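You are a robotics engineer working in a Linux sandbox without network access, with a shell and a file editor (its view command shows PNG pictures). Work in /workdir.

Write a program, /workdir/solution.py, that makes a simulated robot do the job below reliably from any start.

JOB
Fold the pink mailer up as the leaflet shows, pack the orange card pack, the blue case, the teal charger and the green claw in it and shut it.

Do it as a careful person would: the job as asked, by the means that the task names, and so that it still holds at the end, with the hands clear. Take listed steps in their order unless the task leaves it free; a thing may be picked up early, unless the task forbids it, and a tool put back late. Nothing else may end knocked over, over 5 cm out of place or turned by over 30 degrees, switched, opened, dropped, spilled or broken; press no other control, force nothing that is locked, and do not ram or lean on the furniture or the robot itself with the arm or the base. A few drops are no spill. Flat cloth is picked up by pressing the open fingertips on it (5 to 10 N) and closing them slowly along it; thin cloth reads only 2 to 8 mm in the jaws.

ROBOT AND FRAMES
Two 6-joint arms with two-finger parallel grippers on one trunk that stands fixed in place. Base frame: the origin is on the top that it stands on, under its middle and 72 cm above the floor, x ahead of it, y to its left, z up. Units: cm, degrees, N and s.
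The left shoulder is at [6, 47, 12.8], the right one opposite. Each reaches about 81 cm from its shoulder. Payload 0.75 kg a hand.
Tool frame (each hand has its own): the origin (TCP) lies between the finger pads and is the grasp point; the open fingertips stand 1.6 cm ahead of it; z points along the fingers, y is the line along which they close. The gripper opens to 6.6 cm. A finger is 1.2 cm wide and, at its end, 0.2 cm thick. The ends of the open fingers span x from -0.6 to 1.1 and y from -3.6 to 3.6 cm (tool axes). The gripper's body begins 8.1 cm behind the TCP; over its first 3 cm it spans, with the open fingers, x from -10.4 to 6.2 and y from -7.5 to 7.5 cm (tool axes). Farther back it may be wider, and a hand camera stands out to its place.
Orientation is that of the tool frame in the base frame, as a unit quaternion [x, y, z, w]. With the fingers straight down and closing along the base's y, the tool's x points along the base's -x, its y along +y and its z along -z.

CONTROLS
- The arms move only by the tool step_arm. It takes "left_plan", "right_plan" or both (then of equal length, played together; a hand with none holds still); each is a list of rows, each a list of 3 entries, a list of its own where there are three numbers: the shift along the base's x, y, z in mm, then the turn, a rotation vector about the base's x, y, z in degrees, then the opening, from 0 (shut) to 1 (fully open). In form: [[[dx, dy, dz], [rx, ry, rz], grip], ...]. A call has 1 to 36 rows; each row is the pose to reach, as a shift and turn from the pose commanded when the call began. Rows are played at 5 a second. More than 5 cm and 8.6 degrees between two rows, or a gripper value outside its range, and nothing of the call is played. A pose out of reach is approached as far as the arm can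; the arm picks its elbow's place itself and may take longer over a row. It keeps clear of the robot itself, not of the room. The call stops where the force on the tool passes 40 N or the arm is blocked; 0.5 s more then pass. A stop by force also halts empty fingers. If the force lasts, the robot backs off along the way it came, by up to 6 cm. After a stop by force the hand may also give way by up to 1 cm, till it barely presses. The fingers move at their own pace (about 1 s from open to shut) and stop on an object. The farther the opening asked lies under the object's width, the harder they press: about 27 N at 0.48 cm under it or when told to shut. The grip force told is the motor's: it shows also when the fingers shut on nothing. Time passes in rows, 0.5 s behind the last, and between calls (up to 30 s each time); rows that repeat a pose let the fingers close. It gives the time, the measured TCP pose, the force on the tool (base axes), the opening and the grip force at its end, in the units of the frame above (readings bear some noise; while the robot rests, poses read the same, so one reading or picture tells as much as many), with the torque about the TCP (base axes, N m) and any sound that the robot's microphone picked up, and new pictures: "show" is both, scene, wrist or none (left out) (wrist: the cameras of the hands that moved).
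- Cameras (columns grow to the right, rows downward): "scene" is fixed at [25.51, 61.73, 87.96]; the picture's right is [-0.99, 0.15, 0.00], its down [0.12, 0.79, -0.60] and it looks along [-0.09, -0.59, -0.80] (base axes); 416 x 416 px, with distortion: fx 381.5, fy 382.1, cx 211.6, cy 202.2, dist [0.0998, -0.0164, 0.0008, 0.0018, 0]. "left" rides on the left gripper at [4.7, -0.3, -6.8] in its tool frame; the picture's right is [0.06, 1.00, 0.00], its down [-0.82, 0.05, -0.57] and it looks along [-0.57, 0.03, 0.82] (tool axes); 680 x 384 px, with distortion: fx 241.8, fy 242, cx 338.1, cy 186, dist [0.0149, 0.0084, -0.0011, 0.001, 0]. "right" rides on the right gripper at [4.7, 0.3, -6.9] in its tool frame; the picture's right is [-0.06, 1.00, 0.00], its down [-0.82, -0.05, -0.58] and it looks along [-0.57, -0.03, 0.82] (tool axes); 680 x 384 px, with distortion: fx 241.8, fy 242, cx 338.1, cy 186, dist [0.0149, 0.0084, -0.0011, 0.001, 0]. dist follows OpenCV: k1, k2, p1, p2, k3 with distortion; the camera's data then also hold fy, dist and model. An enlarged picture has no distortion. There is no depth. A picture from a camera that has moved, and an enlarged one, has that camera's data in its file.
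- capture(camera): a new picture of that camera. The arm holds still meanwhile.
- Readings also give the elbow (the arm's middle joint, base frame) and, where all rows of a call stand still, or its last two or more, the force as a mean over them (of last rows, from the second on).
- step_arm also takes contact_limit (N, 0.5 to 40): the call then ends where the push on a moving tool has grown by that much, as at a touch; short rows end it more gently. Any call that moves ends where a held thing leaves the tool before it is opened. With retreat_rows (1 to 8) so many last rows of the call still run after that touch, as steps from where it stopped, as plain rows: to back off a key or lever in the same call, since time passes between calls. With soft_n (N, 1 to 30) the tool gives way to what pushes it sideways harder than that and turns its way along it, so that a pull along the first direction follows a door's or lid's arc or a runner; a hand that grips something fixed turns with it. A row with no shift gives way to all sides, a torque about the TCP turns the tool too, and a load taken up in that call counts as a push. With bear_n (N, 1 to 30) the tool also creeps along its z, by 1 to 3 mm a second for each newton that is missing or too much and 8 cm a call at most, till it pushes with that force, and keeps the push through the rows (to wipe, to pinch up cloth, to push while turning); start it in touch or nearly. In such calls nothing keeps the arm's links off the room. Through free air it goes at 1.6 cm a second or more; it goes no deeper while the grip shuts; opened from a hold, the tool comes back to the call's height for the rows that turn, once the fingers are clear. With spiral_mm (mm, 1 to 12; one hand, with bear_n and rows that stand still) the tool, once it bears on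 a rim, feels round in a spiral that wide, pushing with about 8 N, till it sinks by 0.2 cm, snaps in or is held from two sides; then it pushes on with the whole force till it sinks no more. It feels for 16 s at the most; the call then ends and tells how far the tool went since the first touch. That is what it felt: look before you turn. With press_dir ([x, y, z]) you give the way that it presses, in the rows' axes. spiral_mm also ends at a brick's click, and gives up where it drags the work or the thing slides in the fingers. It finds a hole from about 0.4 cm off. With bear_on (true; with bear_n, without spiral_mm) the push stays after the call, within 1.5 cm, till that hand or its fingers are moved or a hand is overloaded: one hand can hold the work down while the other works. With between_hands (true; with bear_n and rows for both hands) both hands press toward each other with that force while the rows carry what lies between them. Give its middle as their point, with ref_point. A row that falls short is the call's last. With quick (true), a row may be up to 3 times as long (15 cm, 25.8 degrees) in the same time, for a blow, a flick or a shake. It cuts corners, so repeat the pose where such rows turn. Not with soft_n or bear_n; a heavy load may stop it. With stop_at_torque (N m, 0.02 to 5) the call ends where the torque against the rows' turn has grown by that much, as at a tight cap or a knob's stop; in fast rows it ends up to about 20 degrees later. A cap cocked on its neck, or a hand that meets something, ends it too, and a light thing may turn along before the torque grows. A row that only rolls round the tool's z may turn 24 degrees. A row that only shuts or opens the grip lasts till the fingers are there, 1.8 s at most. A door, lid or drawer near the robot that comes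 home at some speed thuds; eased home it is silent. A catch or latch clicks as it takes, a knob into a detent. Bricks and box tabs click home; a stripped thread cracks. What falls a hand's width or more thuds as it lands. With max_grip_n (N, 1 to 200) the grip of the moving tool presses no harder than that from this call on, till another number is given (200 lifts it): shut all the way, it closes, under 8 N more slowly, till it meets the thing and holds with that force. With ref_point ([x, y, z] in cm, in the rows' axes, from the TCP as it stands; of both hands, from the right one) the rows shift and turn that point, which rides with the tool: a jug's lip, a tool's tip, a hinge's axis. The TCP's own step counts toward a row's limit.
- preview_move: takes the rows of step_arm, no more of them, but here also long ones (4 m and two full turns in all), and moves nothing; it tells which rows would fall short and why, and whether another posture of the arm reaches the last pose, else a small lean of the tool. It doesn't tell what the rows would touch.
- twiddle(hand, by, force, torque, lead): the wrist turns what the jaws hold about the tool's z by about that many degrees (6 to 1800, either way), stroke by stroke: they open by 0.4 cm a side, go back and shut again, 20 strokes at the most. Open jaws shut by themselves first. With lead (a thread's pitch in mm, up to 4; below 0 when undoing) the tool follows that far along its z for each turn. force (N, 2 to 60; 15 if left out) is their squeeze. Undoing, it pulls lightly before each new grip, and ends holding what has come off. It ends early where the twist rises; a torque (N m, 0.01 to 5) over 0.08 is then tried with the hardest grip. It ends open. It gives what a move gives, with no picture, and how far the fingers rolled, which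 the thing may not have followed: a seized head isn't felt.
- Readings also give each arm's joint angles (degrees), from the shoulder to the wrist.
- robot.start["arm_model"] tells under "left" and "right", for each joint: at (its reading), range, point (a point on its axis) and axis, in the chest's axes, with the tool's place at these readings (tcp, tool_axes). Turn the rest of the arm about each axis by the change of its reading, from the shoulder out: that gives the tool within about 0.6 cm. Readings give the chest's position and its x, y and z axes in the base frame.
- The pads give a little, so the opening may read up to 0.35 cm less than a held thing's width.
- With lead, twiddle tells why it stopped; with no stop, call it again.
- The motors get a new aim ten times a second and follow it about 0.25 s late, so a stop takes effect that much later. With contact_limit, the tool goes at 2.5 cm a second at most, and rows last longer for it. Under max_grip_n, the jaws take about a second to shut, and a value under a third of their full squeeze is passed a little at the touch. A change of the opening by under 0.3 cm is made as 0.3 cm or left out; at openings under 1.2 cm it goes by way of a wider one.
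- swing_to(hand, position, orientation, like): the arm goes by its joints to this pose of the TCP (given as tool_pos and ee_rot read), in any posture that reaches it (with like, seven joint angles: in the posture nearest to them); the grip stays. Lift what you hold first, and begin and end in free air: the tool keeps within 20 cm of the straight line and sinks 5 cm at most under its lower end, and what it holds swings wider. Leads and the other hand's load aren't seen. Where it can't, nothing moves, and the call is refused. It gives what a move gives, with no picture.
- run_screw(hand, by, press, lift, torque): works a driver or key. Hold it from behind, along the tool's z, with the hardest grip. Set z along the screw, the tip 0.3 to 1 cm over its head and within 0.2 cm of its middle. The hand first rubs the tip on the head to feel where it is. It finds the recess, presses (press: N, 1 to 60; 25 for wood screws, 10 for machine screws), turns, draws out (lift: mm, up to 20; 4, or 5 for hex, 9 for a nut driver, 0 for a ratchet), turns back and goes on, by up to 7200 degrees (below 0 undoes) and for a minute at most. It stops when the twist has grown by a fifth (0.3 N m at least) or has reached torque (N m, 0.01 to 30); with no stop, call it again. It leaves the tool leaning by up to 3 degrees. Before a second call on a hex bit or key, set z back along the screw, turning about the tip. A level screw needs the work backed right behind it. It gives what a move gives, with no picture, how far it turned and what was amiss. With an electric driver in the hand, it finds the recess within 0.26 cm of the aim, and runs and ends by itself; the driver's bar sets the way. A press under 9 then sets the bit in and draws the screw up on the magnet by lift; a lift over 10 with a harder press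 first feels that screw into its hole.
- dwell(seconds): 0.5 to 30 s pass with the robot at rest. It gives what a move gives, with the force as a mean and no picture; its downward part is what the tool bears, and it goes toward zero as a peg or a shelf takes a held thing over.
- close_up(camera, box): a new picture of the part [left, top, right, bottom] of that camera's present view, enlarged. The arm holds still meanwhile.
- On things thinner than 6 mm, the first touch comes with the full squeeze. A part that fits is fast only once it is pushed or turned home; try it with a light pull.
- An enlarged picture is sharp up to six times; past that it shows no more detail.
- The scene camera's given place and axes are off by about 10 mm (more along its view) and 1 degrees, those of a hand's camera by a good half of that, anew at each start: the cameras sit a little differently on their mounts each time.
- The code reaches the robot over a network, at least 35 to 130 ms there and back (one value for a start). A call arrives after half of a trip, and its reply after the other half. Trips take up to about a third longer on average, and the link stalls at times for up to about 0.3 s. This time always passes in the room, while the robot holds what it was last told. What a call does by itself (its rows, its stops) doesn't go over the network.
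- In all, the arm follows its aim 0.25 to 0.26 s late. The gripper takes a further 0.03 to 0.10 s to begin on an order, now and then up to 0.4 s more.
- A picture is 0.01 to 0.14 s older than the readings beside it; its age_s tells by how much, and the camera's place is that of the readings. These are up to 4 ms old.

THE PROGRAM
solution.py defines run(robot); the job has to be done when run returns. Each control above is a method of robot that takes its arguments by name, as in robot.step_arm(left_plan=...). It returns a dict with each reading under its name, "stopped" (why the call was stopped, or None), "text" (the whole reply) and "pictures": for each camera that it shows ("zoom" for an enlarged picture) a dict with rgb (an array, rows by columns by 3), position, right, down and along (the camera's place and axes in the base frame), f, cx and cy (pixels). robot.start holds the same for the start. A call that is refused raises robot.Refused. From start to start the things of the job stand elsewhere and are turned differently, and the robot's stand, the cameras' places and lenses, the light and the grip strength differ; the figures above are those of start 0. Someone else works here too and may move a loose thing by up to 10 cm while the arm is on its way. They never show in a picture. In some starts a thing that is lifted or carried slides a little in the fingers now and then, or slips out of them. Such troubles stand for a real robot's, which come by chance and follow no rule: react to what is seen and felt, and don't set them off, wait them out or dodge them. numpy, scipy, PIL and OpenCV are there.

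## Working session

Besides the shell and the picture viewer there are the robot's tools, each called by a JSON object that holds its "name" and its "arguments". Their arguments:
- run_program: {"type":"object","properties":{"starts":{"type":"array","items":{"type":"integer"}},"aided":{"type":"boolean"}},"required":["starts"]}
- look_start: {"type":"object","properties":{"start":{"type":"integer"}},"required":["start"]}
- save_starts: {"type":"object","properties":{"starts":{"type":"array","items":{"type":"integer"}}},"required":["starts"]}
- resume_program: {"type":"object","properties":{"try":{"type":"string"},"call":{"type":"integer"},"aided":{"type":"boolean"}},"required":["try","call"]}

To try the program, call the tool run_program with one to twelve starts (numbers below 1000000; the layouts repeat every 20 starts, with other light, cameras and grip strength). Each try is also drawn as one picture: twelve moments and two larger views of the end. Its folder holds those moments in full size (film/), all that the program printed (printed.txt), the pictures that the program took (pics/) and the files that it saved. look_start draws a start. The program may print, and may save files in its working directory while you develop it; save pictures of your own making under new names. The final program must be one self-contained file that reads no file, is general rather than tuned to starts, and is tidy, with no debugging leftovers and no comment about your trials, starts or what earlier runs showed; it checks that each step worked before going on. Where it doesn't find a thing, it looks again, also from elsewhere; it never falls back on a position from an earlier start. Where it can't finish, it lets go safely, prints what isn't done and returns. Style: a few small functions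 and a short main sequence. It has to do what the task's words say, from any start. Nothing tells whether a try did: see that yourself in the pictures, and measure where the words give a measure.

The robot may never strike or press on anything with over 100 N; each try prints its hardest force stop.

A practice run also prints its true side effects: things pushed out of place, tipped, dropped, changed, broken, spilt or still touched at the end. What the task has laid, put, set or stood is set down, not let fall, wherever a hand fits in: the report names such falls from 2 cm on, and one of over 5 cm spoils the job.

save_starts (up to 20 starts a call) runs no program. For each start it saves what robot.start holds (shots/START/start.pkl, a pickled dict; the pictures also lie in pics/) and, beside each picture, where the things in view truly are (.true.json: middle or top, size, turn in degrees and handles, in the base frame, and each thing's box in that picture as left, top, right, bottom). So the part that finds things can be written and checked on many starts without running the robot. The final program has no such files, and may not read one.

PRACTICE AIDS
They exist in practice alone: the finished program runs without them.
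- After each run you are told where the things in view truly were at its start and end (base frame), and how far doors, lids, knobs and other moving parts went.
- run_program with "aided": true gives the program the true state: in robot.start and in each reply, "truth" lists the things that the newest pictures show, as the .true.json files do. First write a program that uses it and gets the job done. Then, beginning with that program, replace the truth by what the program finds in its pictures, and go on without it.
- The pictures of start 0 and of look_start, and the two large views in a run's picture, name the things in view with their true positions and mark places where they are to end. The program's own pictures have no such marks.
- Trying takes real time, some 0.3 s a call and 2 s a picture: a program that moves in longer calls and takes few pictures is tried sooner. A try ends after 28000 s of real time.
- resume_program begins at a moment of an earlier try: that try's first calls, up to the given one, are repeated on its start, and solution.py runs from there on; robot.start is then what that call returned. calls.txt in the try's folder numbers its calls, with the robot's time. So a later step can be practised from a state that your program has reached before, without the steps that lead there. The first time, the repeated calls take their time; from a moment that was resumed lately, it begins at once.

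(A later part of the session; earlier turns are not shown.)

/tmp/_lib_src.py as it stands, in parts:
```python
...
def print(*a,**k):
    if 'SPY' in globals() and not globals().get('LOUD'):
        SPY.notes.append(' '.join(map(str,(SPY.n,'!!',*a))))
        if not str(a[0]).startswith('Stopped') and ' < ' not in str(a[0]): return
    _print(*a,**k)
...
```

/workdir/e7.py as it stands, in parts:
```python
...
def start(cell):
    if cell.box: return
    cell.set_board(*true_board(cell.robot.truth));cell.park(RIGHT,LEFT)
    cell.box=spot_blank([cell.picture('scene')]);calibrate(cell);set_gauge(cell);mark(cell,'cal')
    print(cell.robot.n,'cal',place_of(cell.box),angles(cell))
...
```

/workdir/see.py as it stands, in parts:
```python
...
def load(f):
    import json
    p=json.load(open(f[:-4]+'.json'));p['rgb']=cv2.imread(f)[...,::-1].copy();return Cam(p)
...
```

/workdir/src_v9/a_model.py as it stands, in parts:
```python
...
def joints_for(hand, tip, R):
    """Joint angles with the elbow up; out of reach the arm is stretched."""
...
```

```bash
cd /workdir && cat runs/052_start222/calls.txt && cat runs/052_start222/printed.txt && ls runs/052_start222 runs/052_start222/pics && cat src/d_cell.py
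```

```text
1 0.8 s swing_to
2 6.1 s step_arm
3 7.1 s step_arm
4 7.8 s step_arm
5 8.8 s step_arm
6 9.8 s step_arm
7 10.6 s swing_to
8 11.8 s step_arm
9 12.6 s step_arm
Stopped: stopped in row 21 (right hand): the arm was blocked; the commanded pose is now the measured one. Not done: fold the mailer, pack the orange card pack, pack the blue case, pack the teal charger, pack the green claw, shut the mailer.
runs/052_start222:
calls.txt
film
film.png
pics
printed.txt
solution.py

runs/052_start222/pics:
000_left.json
000_left.png
000_right.json
000_right.png
000_scene.json
000_scene.png


# ---------------------------------------------------------------- the workplace

LENS_TO_TIP, SIGHT = np.array([-4.4, 0, 8.4]), unit([-.33, 0, 1])     # in the tool frame; the sight passes the fingers


class Cell:
    """The robot with what it knows of the things on the table."""

    def __init__(self, robot):
        self.robot, self.arms = robot, Arms(robot)
        self.mounts = {camera: np.zeros(6) for camera in (*HANDS, 'scene')}
        self.white = dict.fromkeys(self.mounts, 1)              # the colour in which each camera sees the table
        self.scene = View(robot.start['pictures']['scene'], 'scene', self.arms)
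        self.box = None
        self.unsure, self.locked = [], ['tuck']                 # creases being worked, creases that keep their angles
        self.packed = []
        self.setbacks = []                                      # where the mailer lay when attempts at the present step failed
        self.furniture = ROUND_POLE
        self.board = self.table = None

    def set_board(self, x, y, yaw):
        """The board lies square to the table, which reaches past everything on it. The leaflet leans behind the pole, before a wall."""
        self.board = np.array([x, y, (yaw + 90) % 180 - 90])
        middle, R = np.array([x, y, 0]), turn(self.board[2] * Z)
        plate = as_balls(table_grid((-15, -7), (15.1, 7.1), 1).reshape(-1, 3) @ R.T + middle - .3 * Z, 1)
        load = as_balls(table_grid((-12, -3), (12.1, 3.1), 2).reshape(-1, 3) @ R.T + middle + 1.7 * Z, 2.5)
        leaflet = as_balls([R @ [-11 - z / 3, y, z] for y in range(-27, 19, 3) for z in range(0, 43, 3)], 3)
        leaflet = leaflet[distance(leaflet * [1, 1, 0, 1], plate) > 1]
        standing = np.vstack([plate[:, :3], *SHOULDER.values()]) @ R[:, :2]
        wall = as_balls([R @ [min(standing[:, 0].min() - 14, -28) - 1e4, 0, 30]], 1e4)
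        self.furniture = np.vstack([ROUND_POLE, wall, leaflet, plate, load])
        self.table = R[:, :2], standing.min(0) - 12, standing.max(0) + 5

    def inland(self, points):
        """How far the points lie from the table's edges."""
        axes, low, high = self.table
        return np.minimum(points @ axes - low, high - points @ axes).min(-1)

    def corrected(self, view):
        view.place = view.true_place(self.mounts[view.camera], self.arms.offset.get(view.camera))
        return view

    def picture(self, camera):
        return self.corrected(View(self.robot.capture(camera=camera)['pictures'][camera], camera, self.arms, self.white[camera]))

    def close_up(self, points):
        """An enlarged picture of these points from the scene camera."""
        size = len(self.scene.pink)
        pixels = np.clip(self.corrected(self.scene).pixels(points), 0, size)
        side = int(np.clip(np.ptp(pixels, axis=0).max() + 16, size / 6, size))
        left, top = np.clip((pixels.min(0) + pixels.max(0) - side) / 2, 0, size - side).astype(int).tolist()
        reply = self.robot.close_up(camera='scene', box=[left, top, left + side, top + side])
        return self.corrected(View(reply['pictures']['zoom'], 'scene', self.arms))

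    def obstacles(self, hand):
        return np.vstack([self.furniture, self.arms.balls(OTHER[hand])] + ([box_balls(self.box)] if self.box else []))

    def swing(self, hand, q, gap=OPEN, load=False):
        def room(track):
            balls = arm_balls(hand, track, max(gap, self.arms.aim[hand].gap))
            if load:
                tip, R = tip_of(hand, track)
                balls = np.hstack([balls] + [as_balls(tip + x * R[..., 0], 2)[:, None] for x in (-4, 0, 4)])
            return np.c_[distance(balls, obstacles), distance(balls[:, :19], ROUND_BASE[hand]), balls[..., 2] - balls[..., 3], 2.5 + leeway(track) / 2].min(1)

        obstacles = self.obstacles(hand)
        self.arms.play({hand: [Posture(row, gap) for row in route(hand, self.arms.aim[hand].q, q, room)]})
        if np.linalg.norm(self.arms.pose(hand).tip - self.arms.aimed(hand).tip) > 1.3:
            self.arms.adrift.add(hand)

    def travel(self, hand, pose, load=False):
        self.swing(hand, joints_for(hand, pose.tip, pose.R), pose.gap, load)

    def park(self, *hands):
        for hand in hands:
            if abs(self.arms.aim[hand].q - PARKED[hand]).max() > .15:
                self.swing(hand, PARKED[hand])


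@contextmanager
def optional(cell):
    """For a move that the job can do without."""
    try:
        yield
    except Failed:
        cell.arms.back_off()


def watch(cell, hand, target, reach=32, attempt=0):
    """Turn the hand's camera on the target from the arm's own side, and from elsewhere with each attempt."""
    toward = bearing_of(target - SHOULDER[hand])
    sides = np.roll([0, 35, -35], -attempt)
    R = np.array([pointing(toward + side, tilt) for side in sides for tilt in (18, 8, -4)])
    q = joints_for(hand, target + R @ (LENS_TO_TIP - reach * SIGHT), R)
    ease, q = leeway(q), np.clip(q, LOWEST, HIGHEST)
    room = distance(arm_balls(hand, q, OPEN), cell.obstacles(hand)).min(1)
    best = (np.minimum(room, 4) + np.clip(ease, -10, 4) / 10).argmax()
    if room[best] < 2.5:
        cell.park(hand)
    elif abs(q[best] - cell.arms.aim[hand].q).max() > .08:
        cell.swing(hand, q[best])


def viewpoints(cell, hand, target, count):
    """Postures, as unlike each other as may be, from which the hand's camera looks at the target or as near to it as it can."""
    random = np.random.default_rng(1)
    R = turn(random.normal(0, 28, (1500, 3)) * [1, 1, 0]) @ turn(random.uniform(-180, 180, (1500, 1)) * Z) @ turn(180 * Y)
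    eye = target + random.normal(0, 5, (1500, 3)) * [1, 1, 0] - R @ SIGHT * random.uniform(22, 32, (1500, 1))
    tip = eye + R @ LENS_TO_TIP
    q = joints_for(hand, tip, R)
    q = q[(leeway(q) > 12) & (abs(q[:, 3]) < 1.5) & (abs(q[:, 5]) < 2.3) & (tip[:, 2] > 11) & (R[:, 2, 2] < -.6)
          & (np.linalg.norm(tip - SHOULDER[hand], axis=1) > 16)]
    balls = arm_balls(hand, q, OPEN)
    q = q[(distance(balls, cell.obstacles(hand)).min(1) > 6) & (balls[:, :19, 0].min(1) > 8) & (balls[..., 2].min(1) > 10)]
    if len(q) < count:
        toward = (tip_of(hand, PARKED[hand])[0] - target) * [1, 1, 0]
        if np.linalg.norm(toward) < 20:
            raise Failed(f'the {hand} hand cannot get a view of the mailer')
        return viewpoints(cell, hand, target + 4 * unit(toward), count)
    chosen = [abs(q[:, 3:] - [0, 1, 0]).sum(1).argmin()]
    while len(chosen) < count:
        chosen.append(cdist(q * [2, 2, 2, 1, 1.5, .8], q[chosen] * [2, 2, 2, 1, 1.5, .8]).min(1).argmax())
    return sorted(q[chosen], key=lambda angles: angles[5])


def table_colour(cell, views):
    """The colour, at a brightness of 1, that the table has round the flat blank."""
    around = (EDGE + 2.5 * EDGE_NORMAL)[RIM]
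    around = placed(frames(cell.box), around, EDGE_PANEL[RIM])[panel_at(around) < 0]
    colours = np.vstack([sample(view.rgb, view.pixels(around)[None])[0] for view in views])
    colours = colours[colours[:, 1] > .7 * np.percentile(colours[:, 1], 90)]
    return np.median(colours / colours.mean(1, keepdims=True), 0)


def tour(cell, hand):
    """Views of the blank from many postures of one arm."""
    views = []
    for q in viewpoints(cell, hand, np.array([cell.box['x'], cell.box['y'], 0]), 9):
        with optional(cell):
            cell.swing(hand, q)
            cell.arms.reading = cell.robot.dwell(seconds=.5)
            views.append(cell.picture(hand))
    with optional(cell):
        cell.park(hand)
    return views


def camera_fixes(cell, views):
    """The views of one camera that the blank can be fitted in, each with the camera's place."""
    near = rough_place([cell.corrected(view) for view in views], cell.box) if views else None
    return [(view, fix) for view in views if (fix := locate_camera(view, near))]


def calibrate(cell):
    """Use the flat blank as a target to find the joints' offsets and the cameras' true places."""
    views, lacking = {'scene': [cell.close_up(box_balls(cell.box)[:, :3])], LEFT: [], RIGHT: []}, HANDS
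    for _ in range(3):
        for hand in lacking:
            views[hand] += tour(cell, hand)
        for _ in range(2):
            fixes = {camera: camera_fixes(cell, views[camera]) for camera in views}
            cell.box, offsets, cell.mounts = calibration_from(sum(fixes.values(), []), cell.box)
            for hand in HANDS:
                cell.arms.set_offset(hand, offsets[hand])
        if not (lacking := [hand for hand in HANDS if len(fixes[hand]) < 6]):
            cell.white.update({hand: table_colour(cell, views[hand]) for hand in HANDS})
            return sum(views.values(), [])
    raise Failed('the hand cameras do not get a clear view of the mailer')


def survey(cell):
    """Find the blank and the board, then calibrate."""
    cell.park(RIGHT, LEFT)
    views = [cell.picture('scene')]
    for hand, x, y in (LEFT, 35, 15), (RIGHT, 25, -20), (LEFT, 25, 28), (RIGHT, 28, 0):
        if not (spot_blank(views) and spot_board(views)):
            watch(cell, hand, np.array([x, y, 0]))
            views.append(cell.picture(hand))
            cell.park(hand)
    cell.box, board = spot_blank(views), spot_board(views)
    if not (cell.box and board):
        raise Failed('the mailer or the board is nowhere to be seen')
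    cell.set_board(*board)
    views += calibrate(cell)
    cell.set_board(*spot_board([cell.corrected(view) for view in views]) or board)


def outline_points(box, margin):
    points = box_balls(box)[:, :3]
    return np.vstack([points + margin * way for way in (X, Y, -X, -Y)])


def look(cell):
    """Bring the mailer's state up to date from all three cameras.
    Further attempts look from elsewhere, search more widely and make do with one camera that has a clear view."""
    middle = np.array([cell.box['x'], cell.box['y'], 3])
    worked = placed(frames(cell.box), FACE, FACE_PANEL)[carried_by(*cell.unsure or ['floor'])[FACE_PANEL]].mean(0)
    target, loose = (middle + worked) / 2, [name for name in list(PANELS)[1:] if name not in cell.locked]
    cell.arms.anchor()
    for attempt in range(4):
        for hand in sorted(HANDS, key=lambda hand: cell.arms.aimed(hand).tip[2]):
            with optional(cell):
                watch(cell, hand, target, attempt=attempt)
        views = [cell.close_up(outline_points(cell.box, 4 + 10 * attempt)), *map(cell.picture, HANDS)]
        seen = see_mailer(views, cell.box, cell.unsure, loose, 1 + attempt)
        worth = [support([view], seen, carried_by('floor')) for view in views]
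        if max([sum(worth)] + worth * attempt) > 120:
            cell.box, cell.unsure = seen, []
            return
    raise Failed('the mailer cannot be made out')


def glance(cell):
    """Check with the scene camera that the mailer has stayed in its place."""
    views, whole = [cell.close_up(outline_points(cell.box, 4))], carried_by('floor')
    seen = see_mailer(views, cell.box, [], [])
    shift = abs(box_balls(seen) - box_balls(cell.box)).max()
    if shift > .6 and support(views, seen, whole) > max(support(views, cell.box, whole), 0) + 30:
        cell.box = seen
        if shift > 3:
            raise Failed('the mailer has moved')
```

```bash
cd /workdir && cat src/b_arms.py
```

```text
# ---------------------------------------------------------------- moving

# Per joint: the sag under gravity (rad per N m), the lag that friction leaves, and the stiffness (N m per rad).
SAG = np.radians([0, .16, .11, .55, .35, 0])
LAG, LAG_PER_LOAD = np.radians([[.18, .55, .48, .25, .28, .22], [0, .07, 0, 0, 0, 0]])
STIFFNESS = np.array([160, 265, 227, 60, 60, 30.])
PARKED = {LEFT: np.radians([0, -22, 108, 0, 88, 0]), RIGHT: np.radians([0, -22, 108, 0, 88, 0])}

Posture = namedtuple('Posture', 'q gap force', defaults=[0 * Z])


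class Arms:
    """Moves the hands to true poses, making up for the joints' offsets, sag and friction."""

    def __init__(self, robot):
        self.robot = robot
        self.offset = {hand: np.zeros(6) for hand in HANDS}     # true angles minus read ones
        self.heading = {hand: np.zeros(6) for hand in HANDS}    # the way that each joint last moved
        self.reading, self.aim = robot.start, {}
        self.sent = {hand: self.read_pose(hand) for hand in HANDS}
        self.clicks, self.last_moved, self.adrift = 0, LEFT, set(HANDS)
        self.anchor()

    def anchor(self):
        """Rows count from the commanded pose, which is not told at the start or after a stop: command a known one."""
        for hand in sorted(self.adrift):
            position, R = self.read_pose(hand)
            with suppress(self.robot.Refused):
                self.reading = self.robot.swing_to(hand=hand, position=(position + Z).tolist(), orientation=list(self.reading[hand + '_ee_rot']),
                                                   like=list(self.reading[hand + '_joint angles']))
                self.sent[hand] = position + Z, R
                self.adrift.remove(hand)
            self.aim[hand] = Posture(self.read(hand) + self.offset[hand], self.reading[hand + '_finger_gap'])

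    def back_off(self):
        """Let go of whatever the hands hold and draw them back, the working hand first."""
        for hand in self.last_moved, OTHER[self.last_moved]:
            tip, R, gap, *_ = self.pose(hand)
            if gap > .08 and self.reading[hand + '_grasp_force'] > 3:
                gap = min(gap + 2, OPEN)
            away = tip + 7 * unit(.5 * Z - R[:, 2]) * (tip[2] < 15 or gap < OPEN - .2)
            for _ in range(10):
                away -= .5 * unit((away - SHOULDER[hand]) * [1, 1, 0]) * (joints_for(hand, away, R)[2] < LOWEST[2])
            for pose in Pose(tip, R, gap), Pose(away, R, gap, step=SLOW):
                with suppress(Failed):
                    self.follow(hand, [pose] * 2)
        self.anchor()

    def read_pose(self, hand):
        return np.array(self.reading[hand + '_tool_pos']), Rotation.from_quat(self.reading[hand + '_ee_rot']).as_matrix()

    def read(self, hand):
        position, R = self.read_pose(hand)
        return joints_for(hand, position + R @ TIP, R)

    def pose(self, hand):
        """Where the hand truly is."""
        return Pose(*tip_of(hand, self.read(hand) + self.offset[hand]), self.reading[hand + '_finger_gap'])

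    def aimed(self, hand):
        return Pose(*tip_of(hand, self.aim[hand].q), *self.aim[hand][1:])

    def balls(self, hand):
        return arm_balls(hand, *self.aim[hand][:2])

    def set_offset(self, hand, offset):
        self.aim[hand] = self.aim[hand]._replace(q=self.aim[hand].q + offset - self.offset[hand])
        self.offset[hand] = offset

    def command(self, hand, posture):
        """The pose to ask for so that the arm comes to this posture next."""
        points, axes, R = chain(hand, posture.q)
        weights = (8.8, points[2], 2), (5.9, points[4], 4), (8.8, (points[4] + points[5]) / 2, 6)
        gravity = sum(-weight / 100 * np.cross(axes, at - points)[:, 2] * (np.arange(6) < joints) for weight, at, joints in weights)
        push = np.cross(axes, points[5] + R @ TIP - points) @ posture.force / 100 / STIFFNESS
        self.heading[hand] = np.clip(self.heading[hand] + (posture.q - self.aim[hand].q + push / 2) / np.radians(.12), -1, 1)
        self.aim[hand] = posture
        points, _, R = chain(hand, posture.q - self.offset[hand] - SAG * gravity + push
                             + self.heading[hand] * (LAG + LAG_PER_LOAD * abs(gravity)))
        return points[5], R

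    def send(self, rows, **options):
        """Send rows that give a position, axes and opening for each hand. Tells what went wrong, if anything."""
        try:
            self.reading = self.robot.step_arm(**options, **{hand + '_plan': [
                [(10 * (p - self.sent[hand][0])).tolist(), turn_of(R @ self.sent[hand][1].T).tolist(), float(np.clip(gap / OPEN, 0, 1))]
                for p, R, gap in (row[hand] for row in rows)] for hand in rows[0]})
        except self.robot.Refused as refusal:
            return f'refused: {refusal}'
        self.sent.update({hand: row[:2] for hand, row in rows[-1].items()})
        self.clicks += str(self.reading.get('heard')).count('click')
        return self.reading['stopped'] or 'out of reach' in self.reading['text'] and 'a pose is out of reach'

    def spaced(self, rows):
        """The rows, with more between those that lie too far apart."""
        for last, now in zip([self.sent, *rows], rows):
            steps = {hand: (now[hand][0] - last[hand][0], turn_of(now[hand][1] @ last[hand][1].T)) for hand in now}
            count = 1 + int(max(max(np.linalg.norm(s) / 4.9, np.linalg.norm(t) / 8.5) for s, t in steps.values()))
            for share in np.arange(1, count + 1) / count:
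                yield {hand: (last[hand][0] + s * share, turn(t * share) @ last[hand][1], now[hand][2]) for hand, (s, t) in steps.items()}

    def play(self, tracks, **options):
        """Go through equally long lists of postures, five a second."""
        self.last_moved = list(tracks)[0]
        rows = [{hand: (*self.command(hand, posture), posture.gap) for hand, posture in zip(tracks, postures)} for postures in zip(*tracks.values())]
        while rows := list(self.spaced(rows)):
            trouble = self.send(rows[:36], **options)
            rows = rows[self.get_over(trouble, tracks) if trouble else 36:]

    def get_over(self, trouble, moving):
        """After a stop both arms rest where they are. Card that shifts in the fingers is no reason to give up: tell the rows done."""
        aims, resting = dict(self.aim), {hand: (*self.sent[hand], self.aim[hand].gap) for hand in HANDS if hand not in moving}
        for hand in HANDS:
            self.aim[hand] = Posture(self.read(hand) + self.offset[hand], self.aim[hand].gap)
            self.heading[hand] = np.zeros(6)
            self.sent[hand] = self.command(hand, self.aim[hand])
        self.adrift = set(HANDS)
        if not (stop := re.search(r'row (\d+).*left the tool', trouble)):
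            raise Failed(trouble)
        self.aim = aims
        if resting and (trouble := self.send([resting])):
            self.get_over(trouble, HANDS)
        return int(stop[1])

    def move(self, paths, **options):
        """Go straight from pose to pose. The hands reach their nth poses together."""
        tracks, last = {hand: [] for hand in paths}, {hand: self.aimed(hand) for hand in paths}
        for poses in zip(*paths.values()):
            now = dict(zip(paths, poses))
            turns = {hand: turn_of(now[hand].R @ last[hand].R.T) for hand in paths}
            count = 1 + int(max(max(np.linalg.norm(now[hand].tip - last[hand].tip) / now[hand].step, np.linalg.norm(turns[hand]) / 7,
                                    abs(now[hand].gap - last[hand].gap) / 1.3) for hand in paths))
            for hand in paths:
                a, b = last[hand], now[hand]
                for share in np.arange(1, count + 1) / count:
                    q = joints_for(hand, a.tip + (b.tip - a.tip) * share, turn(turns[hand] * share) @ a.R)
                    tracks[hand].append(Posture(q, a.gap + (b.gap - a.gap) * share, a.force + (b.force - a.force) * share))
            last = now
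        self.play(tracks, **options)

    def insist(self, hand, pose):
        """Stay for the pose's pause and push as hard as it takes to get there, up to the pose's force."""
        points, axes, _ = chain(hand, self.aim[hand].q)
        way, push = unit(pose.force), np.linalg.norm(self.aim[hand].force)
        give = ((np.cross(axes, pose.tip - points) @ way) ** 2 / STIFFNESS).sum() / 100 + 1e-6
        for _ in range(pose.pause):
            self.move({hand: [pose._replace(force=push * way)] * 2})
            push = np.clip(push + .8 * (pose.tip - self.pose(hand).tip) @ way / give, 0, np.linalg.norm(pose.force))

    def follow(self, hand, path):
        for (pause, squeeze), poses in groupby(path, lambda pose: (pose.pause, pose.squeeze)):
            if pause:
                self.insist(hand, next(poses))
            else:
                self.move({hand: list(poses)}, max_grip_n=squeeze)


def joint_line(hand, a, b):
    """Rows that go straight from the posture a to b."""
    length = np.linalg.norm(np.diff(tip_of(hand, np.linspace(a, b, 7))[0], axis=0), axis=1).sum()
    return np.linspace(a, b, 2 + int(max(length / 4, np.degrees(np.linalg.norm(b - a)) / 8)))[1:]


def route(hand, start, goal, room):
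    """Rows from start to goal that keep room(postures) up: two trees of postures grow at random until they meet."""
    def is_free(a, b):
        track = np.linspace(a, b, 3 + int(np.linalg.norm(b - a) / .06))
        return (room(track) >= np.minimum(margin, (at_ends + 4 * cdist(track, [start, goal])).min(1))).all()

    def shortened(way):
        skip = next(n for n in range(len(way) - 1, 0, -1) if n == 1 or is_free(way[0], way[n]))
        return [*joint_line(hand, way[0], way[skip]), *(shortened(way[skip:]) if skip < len(way) - 1 else [])]

    at_ends, random, trees = room(np.array([start, goal])) - .3, np.random.default_rng(0), ([[start]], [[goal]])
    for count, margin in enumerate(np.linspace(2.5, .8, 2000)):
        mine, other = trees[count % 2], trees[1 - count % 2]
        branch = mine[random.integers(len(mine))]
        step = np.radians(random.normal([0, -12, 0, 0, 0, 0], [20, 20, 20, 30, 30, 30])) * random.uniform(.1, 1) * (count > 0)
        branch = branch + [np.clip(branch[-1] + step, LOWEST, HIGHEST)]
        if is_free(*branch[-2:]):
            mine.append(branch)
            nearest = min(other, key=lambda twig: np.linalg.norm(twig[-1] - branch[-1]))
            for twig in other[0], other[-1], nearest:
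                if is_free(branch[-1], twig[-1]):
                    return shortened((branch + twig[::-1])[::1 - count % 2 * 2])
    raise Failed(f'no free way for the {hand} arm')
```

View /workdir/runs/052_start222/film.png

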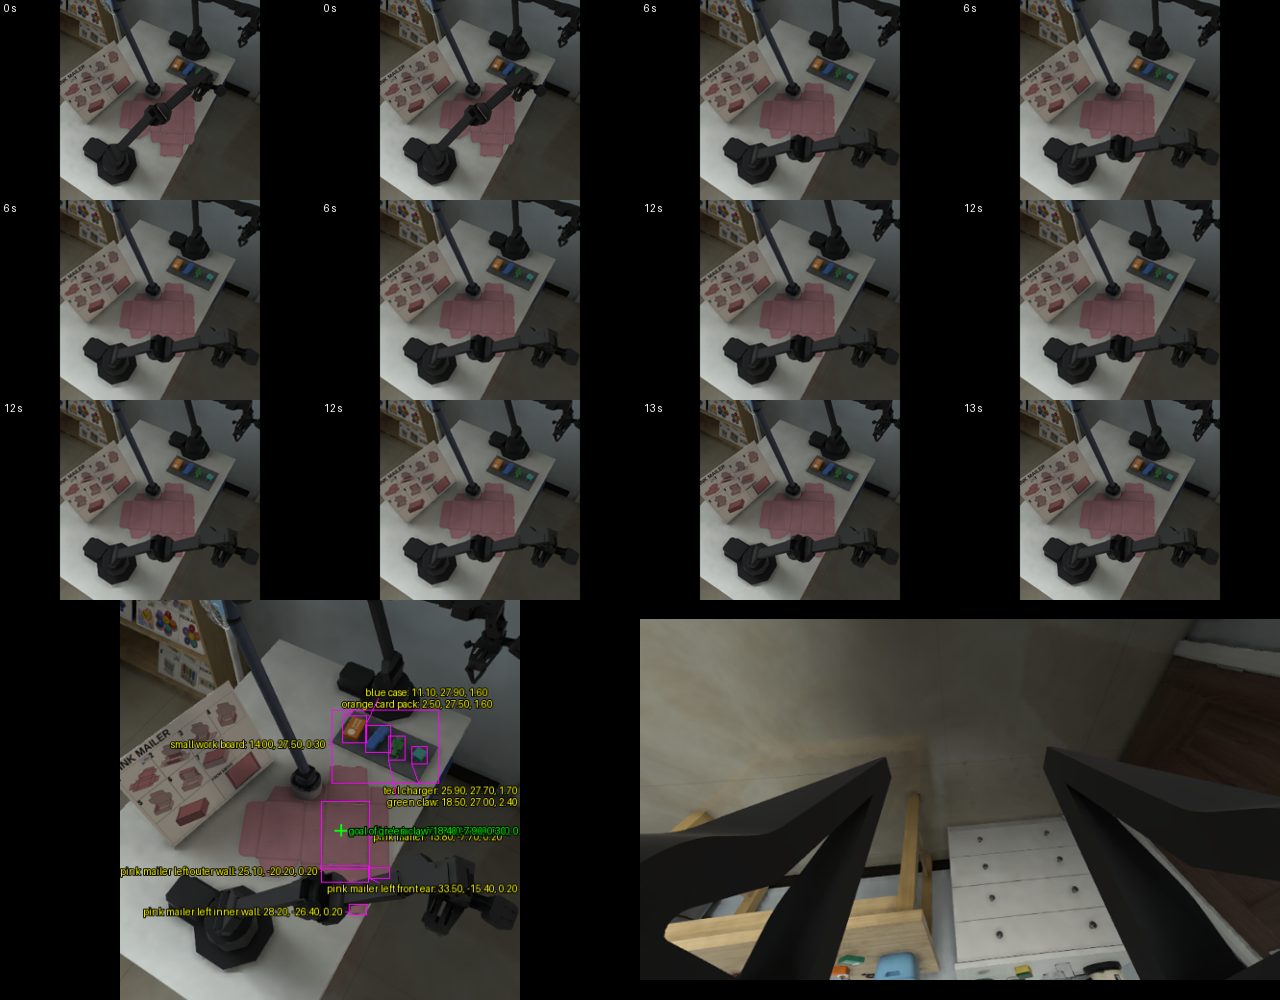

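View /workdir/runs/052_start222/pics/000_scene.png

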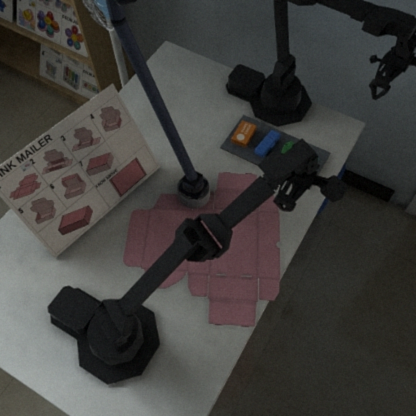

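{"name": "save_starts", "arguments": {"starts": [222]}}

```text
shots/222: start.pkl, pics/000_scene.true.json, pics/000_right.true.json, pics/000_left.true.json
```

```bash
cd /workdir && python3 -c "
import pickle,numpy as np
s=pickle.load(open('shots/222/start.pkl','rb'))
print(s['text'])
import solution as S
for h in S.HANDS:
    p=np.array(s[h+'_tool_pos']);R=S.Rotation.from_quat(s[h+'_ee_rot']).as_matrix()
    print(h,np.degrees(S.joints_for(h,p+R@S.TIP,R)).round(1))
print(np.degrees(S.LOWEST),np.degrees(S.HIGHEST))
print(s['arm_model']['right'])
"; ls shots; sed -n 1,200p src/a_model.py; cat e0.py; cat build.py
```

```text
clock: 0.0
left_tool_pos: [35.82, 45.07, 23.53]
left_ee_rot: [0.0, 1.0, 0.002, -0.005]
left_wrist_force: [-0.3, -0.5, 0.1]
left_ft_torque: [-0.01, 0.02, 0.01]
left_finger_gap: 6.6
left_grasp_force: 0.1
left_joint angles: [3.8, -11.0, 0.0, 100.8, -0.2, 90.9, 3.7]
left_elbow: [6.1, 47.01, 43.41]
right_tool_pos: [28.93, 1.5, 20.58]
right_ee_rot: [-0.001, 1.0, -0.005, -0.003]
right_wrist_force: [1.1, 0.2, -0.6]
right_ft_torque: [-0.08, 0.03, -0.01]
right_finger_gap: 6.6
right_grasp_force: 0.0
right_joint angles: [64.7, 51.4, 0.0, 11.4, 0.1, 117.8, 64.6]
right_elbow: [17.59, -22.42, 26.88]
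chest position: [0.0, 0.0, 12.79]
chest axes: [[1.0, 0.0, 0.0], [0.0, 1.0, 0.0], [0.0, 0.0, 1.0]]
left [ -3.8 -11.1 100.8   0.2  90.8  -3.8]
right [6.470e+01 5.150e+01 1.120e+01 1.000e-01 1.179e+02 6.460e+01]
[-150.  -95.   37. -166.   10. -166.] [150.  66. 155. 166. 121. 166.]
{'at': [64.68, 51.42, 0.0, 11.44, 0.08, 117.79, 64.6], 'range': [[-175.0, 175.0], [-104.0, 70.0], [0.0, 0.0], [2.0, 178.0], [-175.0, 175.0], [-105.0, 126.0], [-175.0, 175.0]], 'point': [[6.0, -47.0, -4.8], [6.0, -47.0, 0.0], [6.0, -47.0, 0.0], [17.62, -22.44, 14.06], [25.23, -6.36, 23.18], [29.04, 1.69, 27.74], [28.97, 1.59, 17.27]], 'axis': [[0.0, 0.0, 1.0], [-0.9039, 0.4277, 0.0], [0.0, 0.0, 0.0], [-0.9039, 0.4277, 0.0], [0.3806, 0.8044, 0.4561], [-0.9042, 0.4271, 0.0012], [-0.006, -0.0098, -0.9999]], 'slides': [False, False, False, False, False, False, False], 'tcp': [28.92, 1.49, 7.77], 'tool_axes': [[-1.0, -0.0012, 0.0052], [-0.0013, 1.0, -0.0097], [-0.0052, -0.0098, -0.9999]]}
0
1
10
11
12
13
14
15
16
17
18
19
2
222
3
4
5
6
7
8
9
"""Fold the pink mailer, pack the four things in it and shut it.

Lengths are in cm and forces in N. Joint angles are in radians, all other angles in degrees.
"""
import re
from collections import namedtuple
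from contextlib import contextmanager, suppress
from itertools import groupby, product
from typing import Callable, NamedTuple

import cv2
import numpy as np
from scipy.ndimage import distance_transform_edt, gaussian_filter1d, grey_erosion
from scipy.optimize import least_squares
from scipy.spatial.distance import cdist
from scipy.spatial.transform import Rotation


class Failed(Exception):
    """A step did not work."""


# ---------------------------------------------------------------- geometry

X, Y, Z = np.eye(3)


def unit(v):
    v = np.asarray(v, float)
    return v / (np.linalg.norm(v, axis=-1, keepdims=True) + 1e-12)


def turn(vector):
    """Rotation matrix of a rotation vector in degrees."""
    vector = np.asarray(vector, float)
    return Rotation.from_rotvec(vector.reshape(-1, 3), degrees=True).as_matrix().reshape(vector.shape + (3,))


def turn_of(R):
    return Rotation.from_matrix(R).as_rotvec(degrees=True)


def bearing_of(v):
    return np.degrees(np.arctan2(v[1], v[0]))


def sin(degrees):
    return np.sin(np.radians(degrees))


def cos(degrees):
    return np.cos(np.radians(degrees))


# ---------------------------------------------------------------- the arms

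HANDS = LEFT, RIGHT = 'left', 'right'
OTHER = {LEFT: RIGHT, RIGHT: LEFT}
SHOULDER = {LEFT: np.array([6, 47, 12.8]), RIGHT: np.array([6, -47, 12.8])}
UPPER_ARM, CRANK, FOREARM, WRIST = 30.59, np.radians(11.22), 30.0, 19.98
LINKS = np.array([0 * Z, UPPER_ARM * (np.sin(CRANK) * X + np.cos(CRANK) * Z), FOREARM * Z, 0 * Z, WRIST * Z, 0 * Z])
AXES = np.array([Z, Y, Y, Z, Y, Z])
TIP = np.array([0.3, 0, 1.6])       # midway between the fingertips, in the tool frame
OPEN = 6.6
FLIPS = 1, -1                       # the hand works the same when it is rolled by half a turn
# The joints keep to these angles: inside their range, off a straight or folded elbow and off a straight wrist.
LOWEST, HIGHEST = np.radians([[-150, -95, 37, -166, 10, -166], [150, 66, 155, 166, 121, 166]])

# Balls (x, y, z, radius; from TIP) that cover one shut finger, and the rest of the hand.
FINGER = np.array([[0, .1, -.4, .4], [0, .5, -2, 1.1], [-.2, 1, -4, 1.7], [-.4, 1.5, -6.5, 2.4]])
PALM = np.array([[-.2, y, -10.2, 2] for y in (-6, -3, 0, 3, 6)]
                + [[4.3, 0, -9.5, 2], [-5, 0, -13, 3], [-8.2, 0, -12.8, 3.2], [0, 0, -14, 3.4], [0, 0, -18, 3.4], [0, 0, -21.6, 3.6]])

# Where a hand is to be: its TIP, the tool's axes (columns), the opening, the force it pushes with,
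# how far it moves in one row on the way there, the seconds it stays, and how hard it may squeeze.
CREEP, SLOW, STEADY, BRISK = .2, .5, 1.2, 2
Pose = namedtuple('Pose', 'tip R gap force step pause squeeze', defaults=[0 * Z, STEADY, 0, 200])


def pointing(bearing, tilt, roll=0):
    """Tool axes, tilted from straight down toward the bearing. At roll 0 the fingertips are level, at 90 one is above the other."""
    return turn(bearing * Z) @ turn((180 - tilt) * Y) @ turn(roll * Z)


def chain(hand, q):
    """The points and axes of the six joints (the last point is the TCP), and the tool's axes."""
    R, p, points, axes = np.eye(3), SHOULDER[hand] + 0 * q[..., :3], [], []
    for i in range(6):
        R = R @ turn(np.degrees(q[..., i, None]) * AXES[i])
        points.append(p)
        axes.append(R @ AXES[i])
        p = p + R @ LINKS[i]
    return np.stack(points, -2), np.stack(axes, -2), R


def tip_of(hand, q):
    points, _, R = chain(hand, q)
    return points[..., 5, :] + R @ TIP, R


def joints_for(hand, tip, R):
    """Joint angles with the elbow up; out of reach the arm is stretched."""
    wrist = tip - R @ (TIP + WRIST * Z) - SHOULDER[hand]
    bend = np.arccos(np.clip(((wrist ** 2).sum(-1) - UPPER_ARM ** 2 - FOREARM ** 2) / (2 * UPPER_ARM * FOREARM), -1, 1))
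    lean = (np.arctan2(np.hypot(wrist[..., 0], wrist[..., 1]), wrist[..., 2])
            - np.arctan2(FOREARM * np.sin(bend), UPPER_ARM + FOREARM * np.cos(bend)))
    swing = np.arctan2(wrist[..., 1], wrist[..., 0])
    M = turn(-np.degrees(lean + bend)[..., None] * Y) @ turn(-np.degrees(swing)[..., None] * Z) @ R
    return np.stack([swing, lean - CRANK, bend + CRANK, np.arctan2(M[..., 1, 2], M[..., 0, 2]),
                     np.arccos(np.clip(M[..., 2, 2], -1, 1)), np.arctan2(M[..., 2, 1], -M[..., 2, 0])], -1)


def leeway(q):
    """Degrees left to the nearest joint limit, or till the wrist comes over the shoulder."""
    return np.minimum(np.degrees(np.minimum(q - LOWEST, HIGHEST - q)).min(-1), np.degrees(q[..., 1] + q[..., 2] / 2) - 5)


def hand_balls(tip, R, gap):
    """Balls that cover a hand (or one in each of several poses): eight for the fingers, then the rest."""
    finger = FINGER + [0, gap / 2, 0, 0]
    local = np.vstack([finger, finger * [1, -1, 1, 1], PALM])
    centres = tip[..., None, :] + local[:, :3] @ R.swapaxes(-1, -2)
    return np.concatenate([centres, local[:, 3:] + 0 * centres[..., :1]], -1)


def arm_balls(hand, q, gap):
    """Like hand_balls for the postures q, followed by balls for the forearm and the upper arm."""
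    points, axes, R = chain(hand, q)
    shoulder, elbow, wrist = (points[..., [joint], :] for joint in (1, 2, 4))
    share, corner = np.linspace(0, 1, 7)[1:, None], elbow - np.cross(axes[..., [1], :], elbow - shoulder) * np.sin(CRANK)
    centres = np.concatenate([a + (b - a) * share for a, b in ((wrist, elbow), (shoulder, corner))], -2)
    links = np.concatenate([centres, 3.6 + 0 * centres[..., :1]], -1)
    return np.concatenate([hand_balls(points[..., 5, :] + R @ TIP, R, gap), links], -2)


def in_parts(function, rows):
    """The function's results for many rows, worked out a few at a time."""
    return np.concatenate([function(part) for part in np.array_split(rows, 1 + len(rows) // 500)])


def distance(balls, others):
    """The least distance of each ball from any of the others."""
    return in_parts(lambda part: (cdist(part[:, :3], others[:, :3]) - others[:, 3]).min(1) - part[:, 3], balls.reshape(-1, 4)).reshape(balls.shape[:-1])


def as_balls(points, radius):
    return np.c_[points, np.full(len(points), radius)]


POLE = np.array([[0, 0, 1, 5.2], [0, 0, 12, 2]])
ROUND_POLE = np.array([[0, 0, z, 6.8 if z < 20 else 5] for z in range(0, 60, 3)])      # the robot keeps its arms out of this
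BASES = {hand: np.array([[x, y, 0, 10.5], [x, y, 12, 8], [x - 12, y, 2, 6]]) for hand, (x, y, _) in SHOULDER.items()}
ROUND_BASE = {hand: np.vstack([BASES[hand], [x, y, 4.5, 11.8]]) for hand, (x, y, _) in SHOULDER.items()}      # and its hands out of this


# ---------------------------------------------------------------- the mailer
# Its frame lies under the middle of its floor, with y toward the lid. Parts on the side +x end in '+'.

CARD = 0.3
WALL_Y, LID_Y, TUCK_Y = 6.66, 12.96, 25.94
EAR_X, OUTER_X, TOP_X, INNER_X, END_X, WING_X, WING_END = 10.5, 10.84, 17.13, 17.81, 23.83, 9.7, 15.03
SIDE = {1: '+', -1: '-'}
HALF_UP = 40        # where the back wall comes to rest until a side is locked

# The panel it hangs on, a point of that crease, the way from there into the panel, its outline on the flat blank.
Panel = namedtuple('Panel', 'parent crease outward outline')


def blank_panels():
    def both_sides(half):
        return half + [(-x, y) for x, y in half[::-1]]

    def side(outline, s, t=1):
        return [(s * x, t * y) for x, y in outline][::s * t]

    def band(half):
        return [(x, -y) for x, y in half] + half[::-1]

    ear = [(EAR_X, 6.99), (16.33, 6.99), (16.69, 7.38), (16.69, 11.13), (14.17, 12.5), (EAR_X, 12.77)]
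    inner = band([(INNER_X, 6.38), (END_X, 6.06), (END_X, 4.7), (24.08, 4.5), (24.08, 2.5), (END_X, 2.3)])
    wing = [(WING_X, 13.27), (10.68, 13.46), (12.17, 14.33), (13.6, 16.06), (WING_END, 18.62), (WING_END, 23.3), (WING_X, 25.28)]
    panels = {'floor': (None, 0, Z, both_sides([(OUTER_X, -WALL_Y), (OUTER_X, WALL_Y)])),
              'front': ('floor', WALL_Y, -Y, both_sides([(.4, -11.95), (.9, -12.35), (1.1, -LID_Y), (EAR_X, -LID_Y), (EAR_X, -WALL_Y)])),
              'back': ('floor', WALL_Y, Y, both_sides([(EAR_X, WALL_Y), (EAR_X, LID_Y)])),
              'lid': ('back', LID_Y, Y, both_sides([(WING_X, LID_Y), (WING_X, TUCK_Y)])),
              'tuck': ('lid', TUCK_Y, Y, both_sides([(9.19, TUCK_Y), (9.19, 29.7), (8.55, 30.98), (7.3, 31.6)]))}
    for s, n in SIDE.items():
        panels.update({'outer' + n: ('floor', OUTER_X, s * X, side(band([(OUTER_X, 6.78), (TOP_X, 6.78)]), s)),
                       'top' + n: ('outer' + n, TOP_X, s * X, side(band([(TOP_X, 6.38), (INNER_X, 6.38)]), s)),
                       'inner' + n: ('top' + n, INNER_X, s * X, side(inner, s)),
                       'front ear' + n: ('front', EAR_X, s * X, side(ear, s, -1)),
                       'back ear' + n: ('back', EAR_X, s * X, side(ear, s)),
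                       'wing' + n: ('lid', WING_X, s * X, side(wing, s))})
    return {name: Panel(parent, at * way + CARD / 2 * Z, way, np.float32(outline))
            for name, (parent, at, way, outline) in panels.items()}


PANELS = blank_panels()
SLOTS = [np.float32([(s * 10.145 + a * .225, t * 3.51 + b * 1.36) for a, b in ((-1, -1), (-1, 1), (1, 1), (1, -1))])
         for s in SIDE for t in SIDE]

"""python3 build.py [exp.py [run.start mark]]  -> solution.py (no args: final program)"""
import sys,glob,pickle,base64
src=''.join(open(f).read() for f in sorted(glob.glob('/workdir/src/*.py')))
def rundir(a):
    if a=='-': return sorted(glob.glob('/workdir/runs/*'))[-1]
    n,*s=a.split('.');return sorted(glob.glob(f'/workdir/runs/{int(n):03d}_*'+(f'start{s[0]}' if s else '')))[0]
if __name__=='__main__':
    if len(sys.argv)>1:
        st=''
        if len(sys.argv)>2:
            d=rundir(sys.argv[2]);b=pickle.load(open(d+'/marks.pkl','rb'))[sys.argv[3]];st=base64.b64encode(b).decode();print(d,'call',pickle.loads(b)['n'])
        src+=open('dev.py').read()+f'\nSTATE={st!r}\n'+open(sys.argv[1]).read()
    open('solution.py','w').write(src);compile(src,'solution.py','exec')
```

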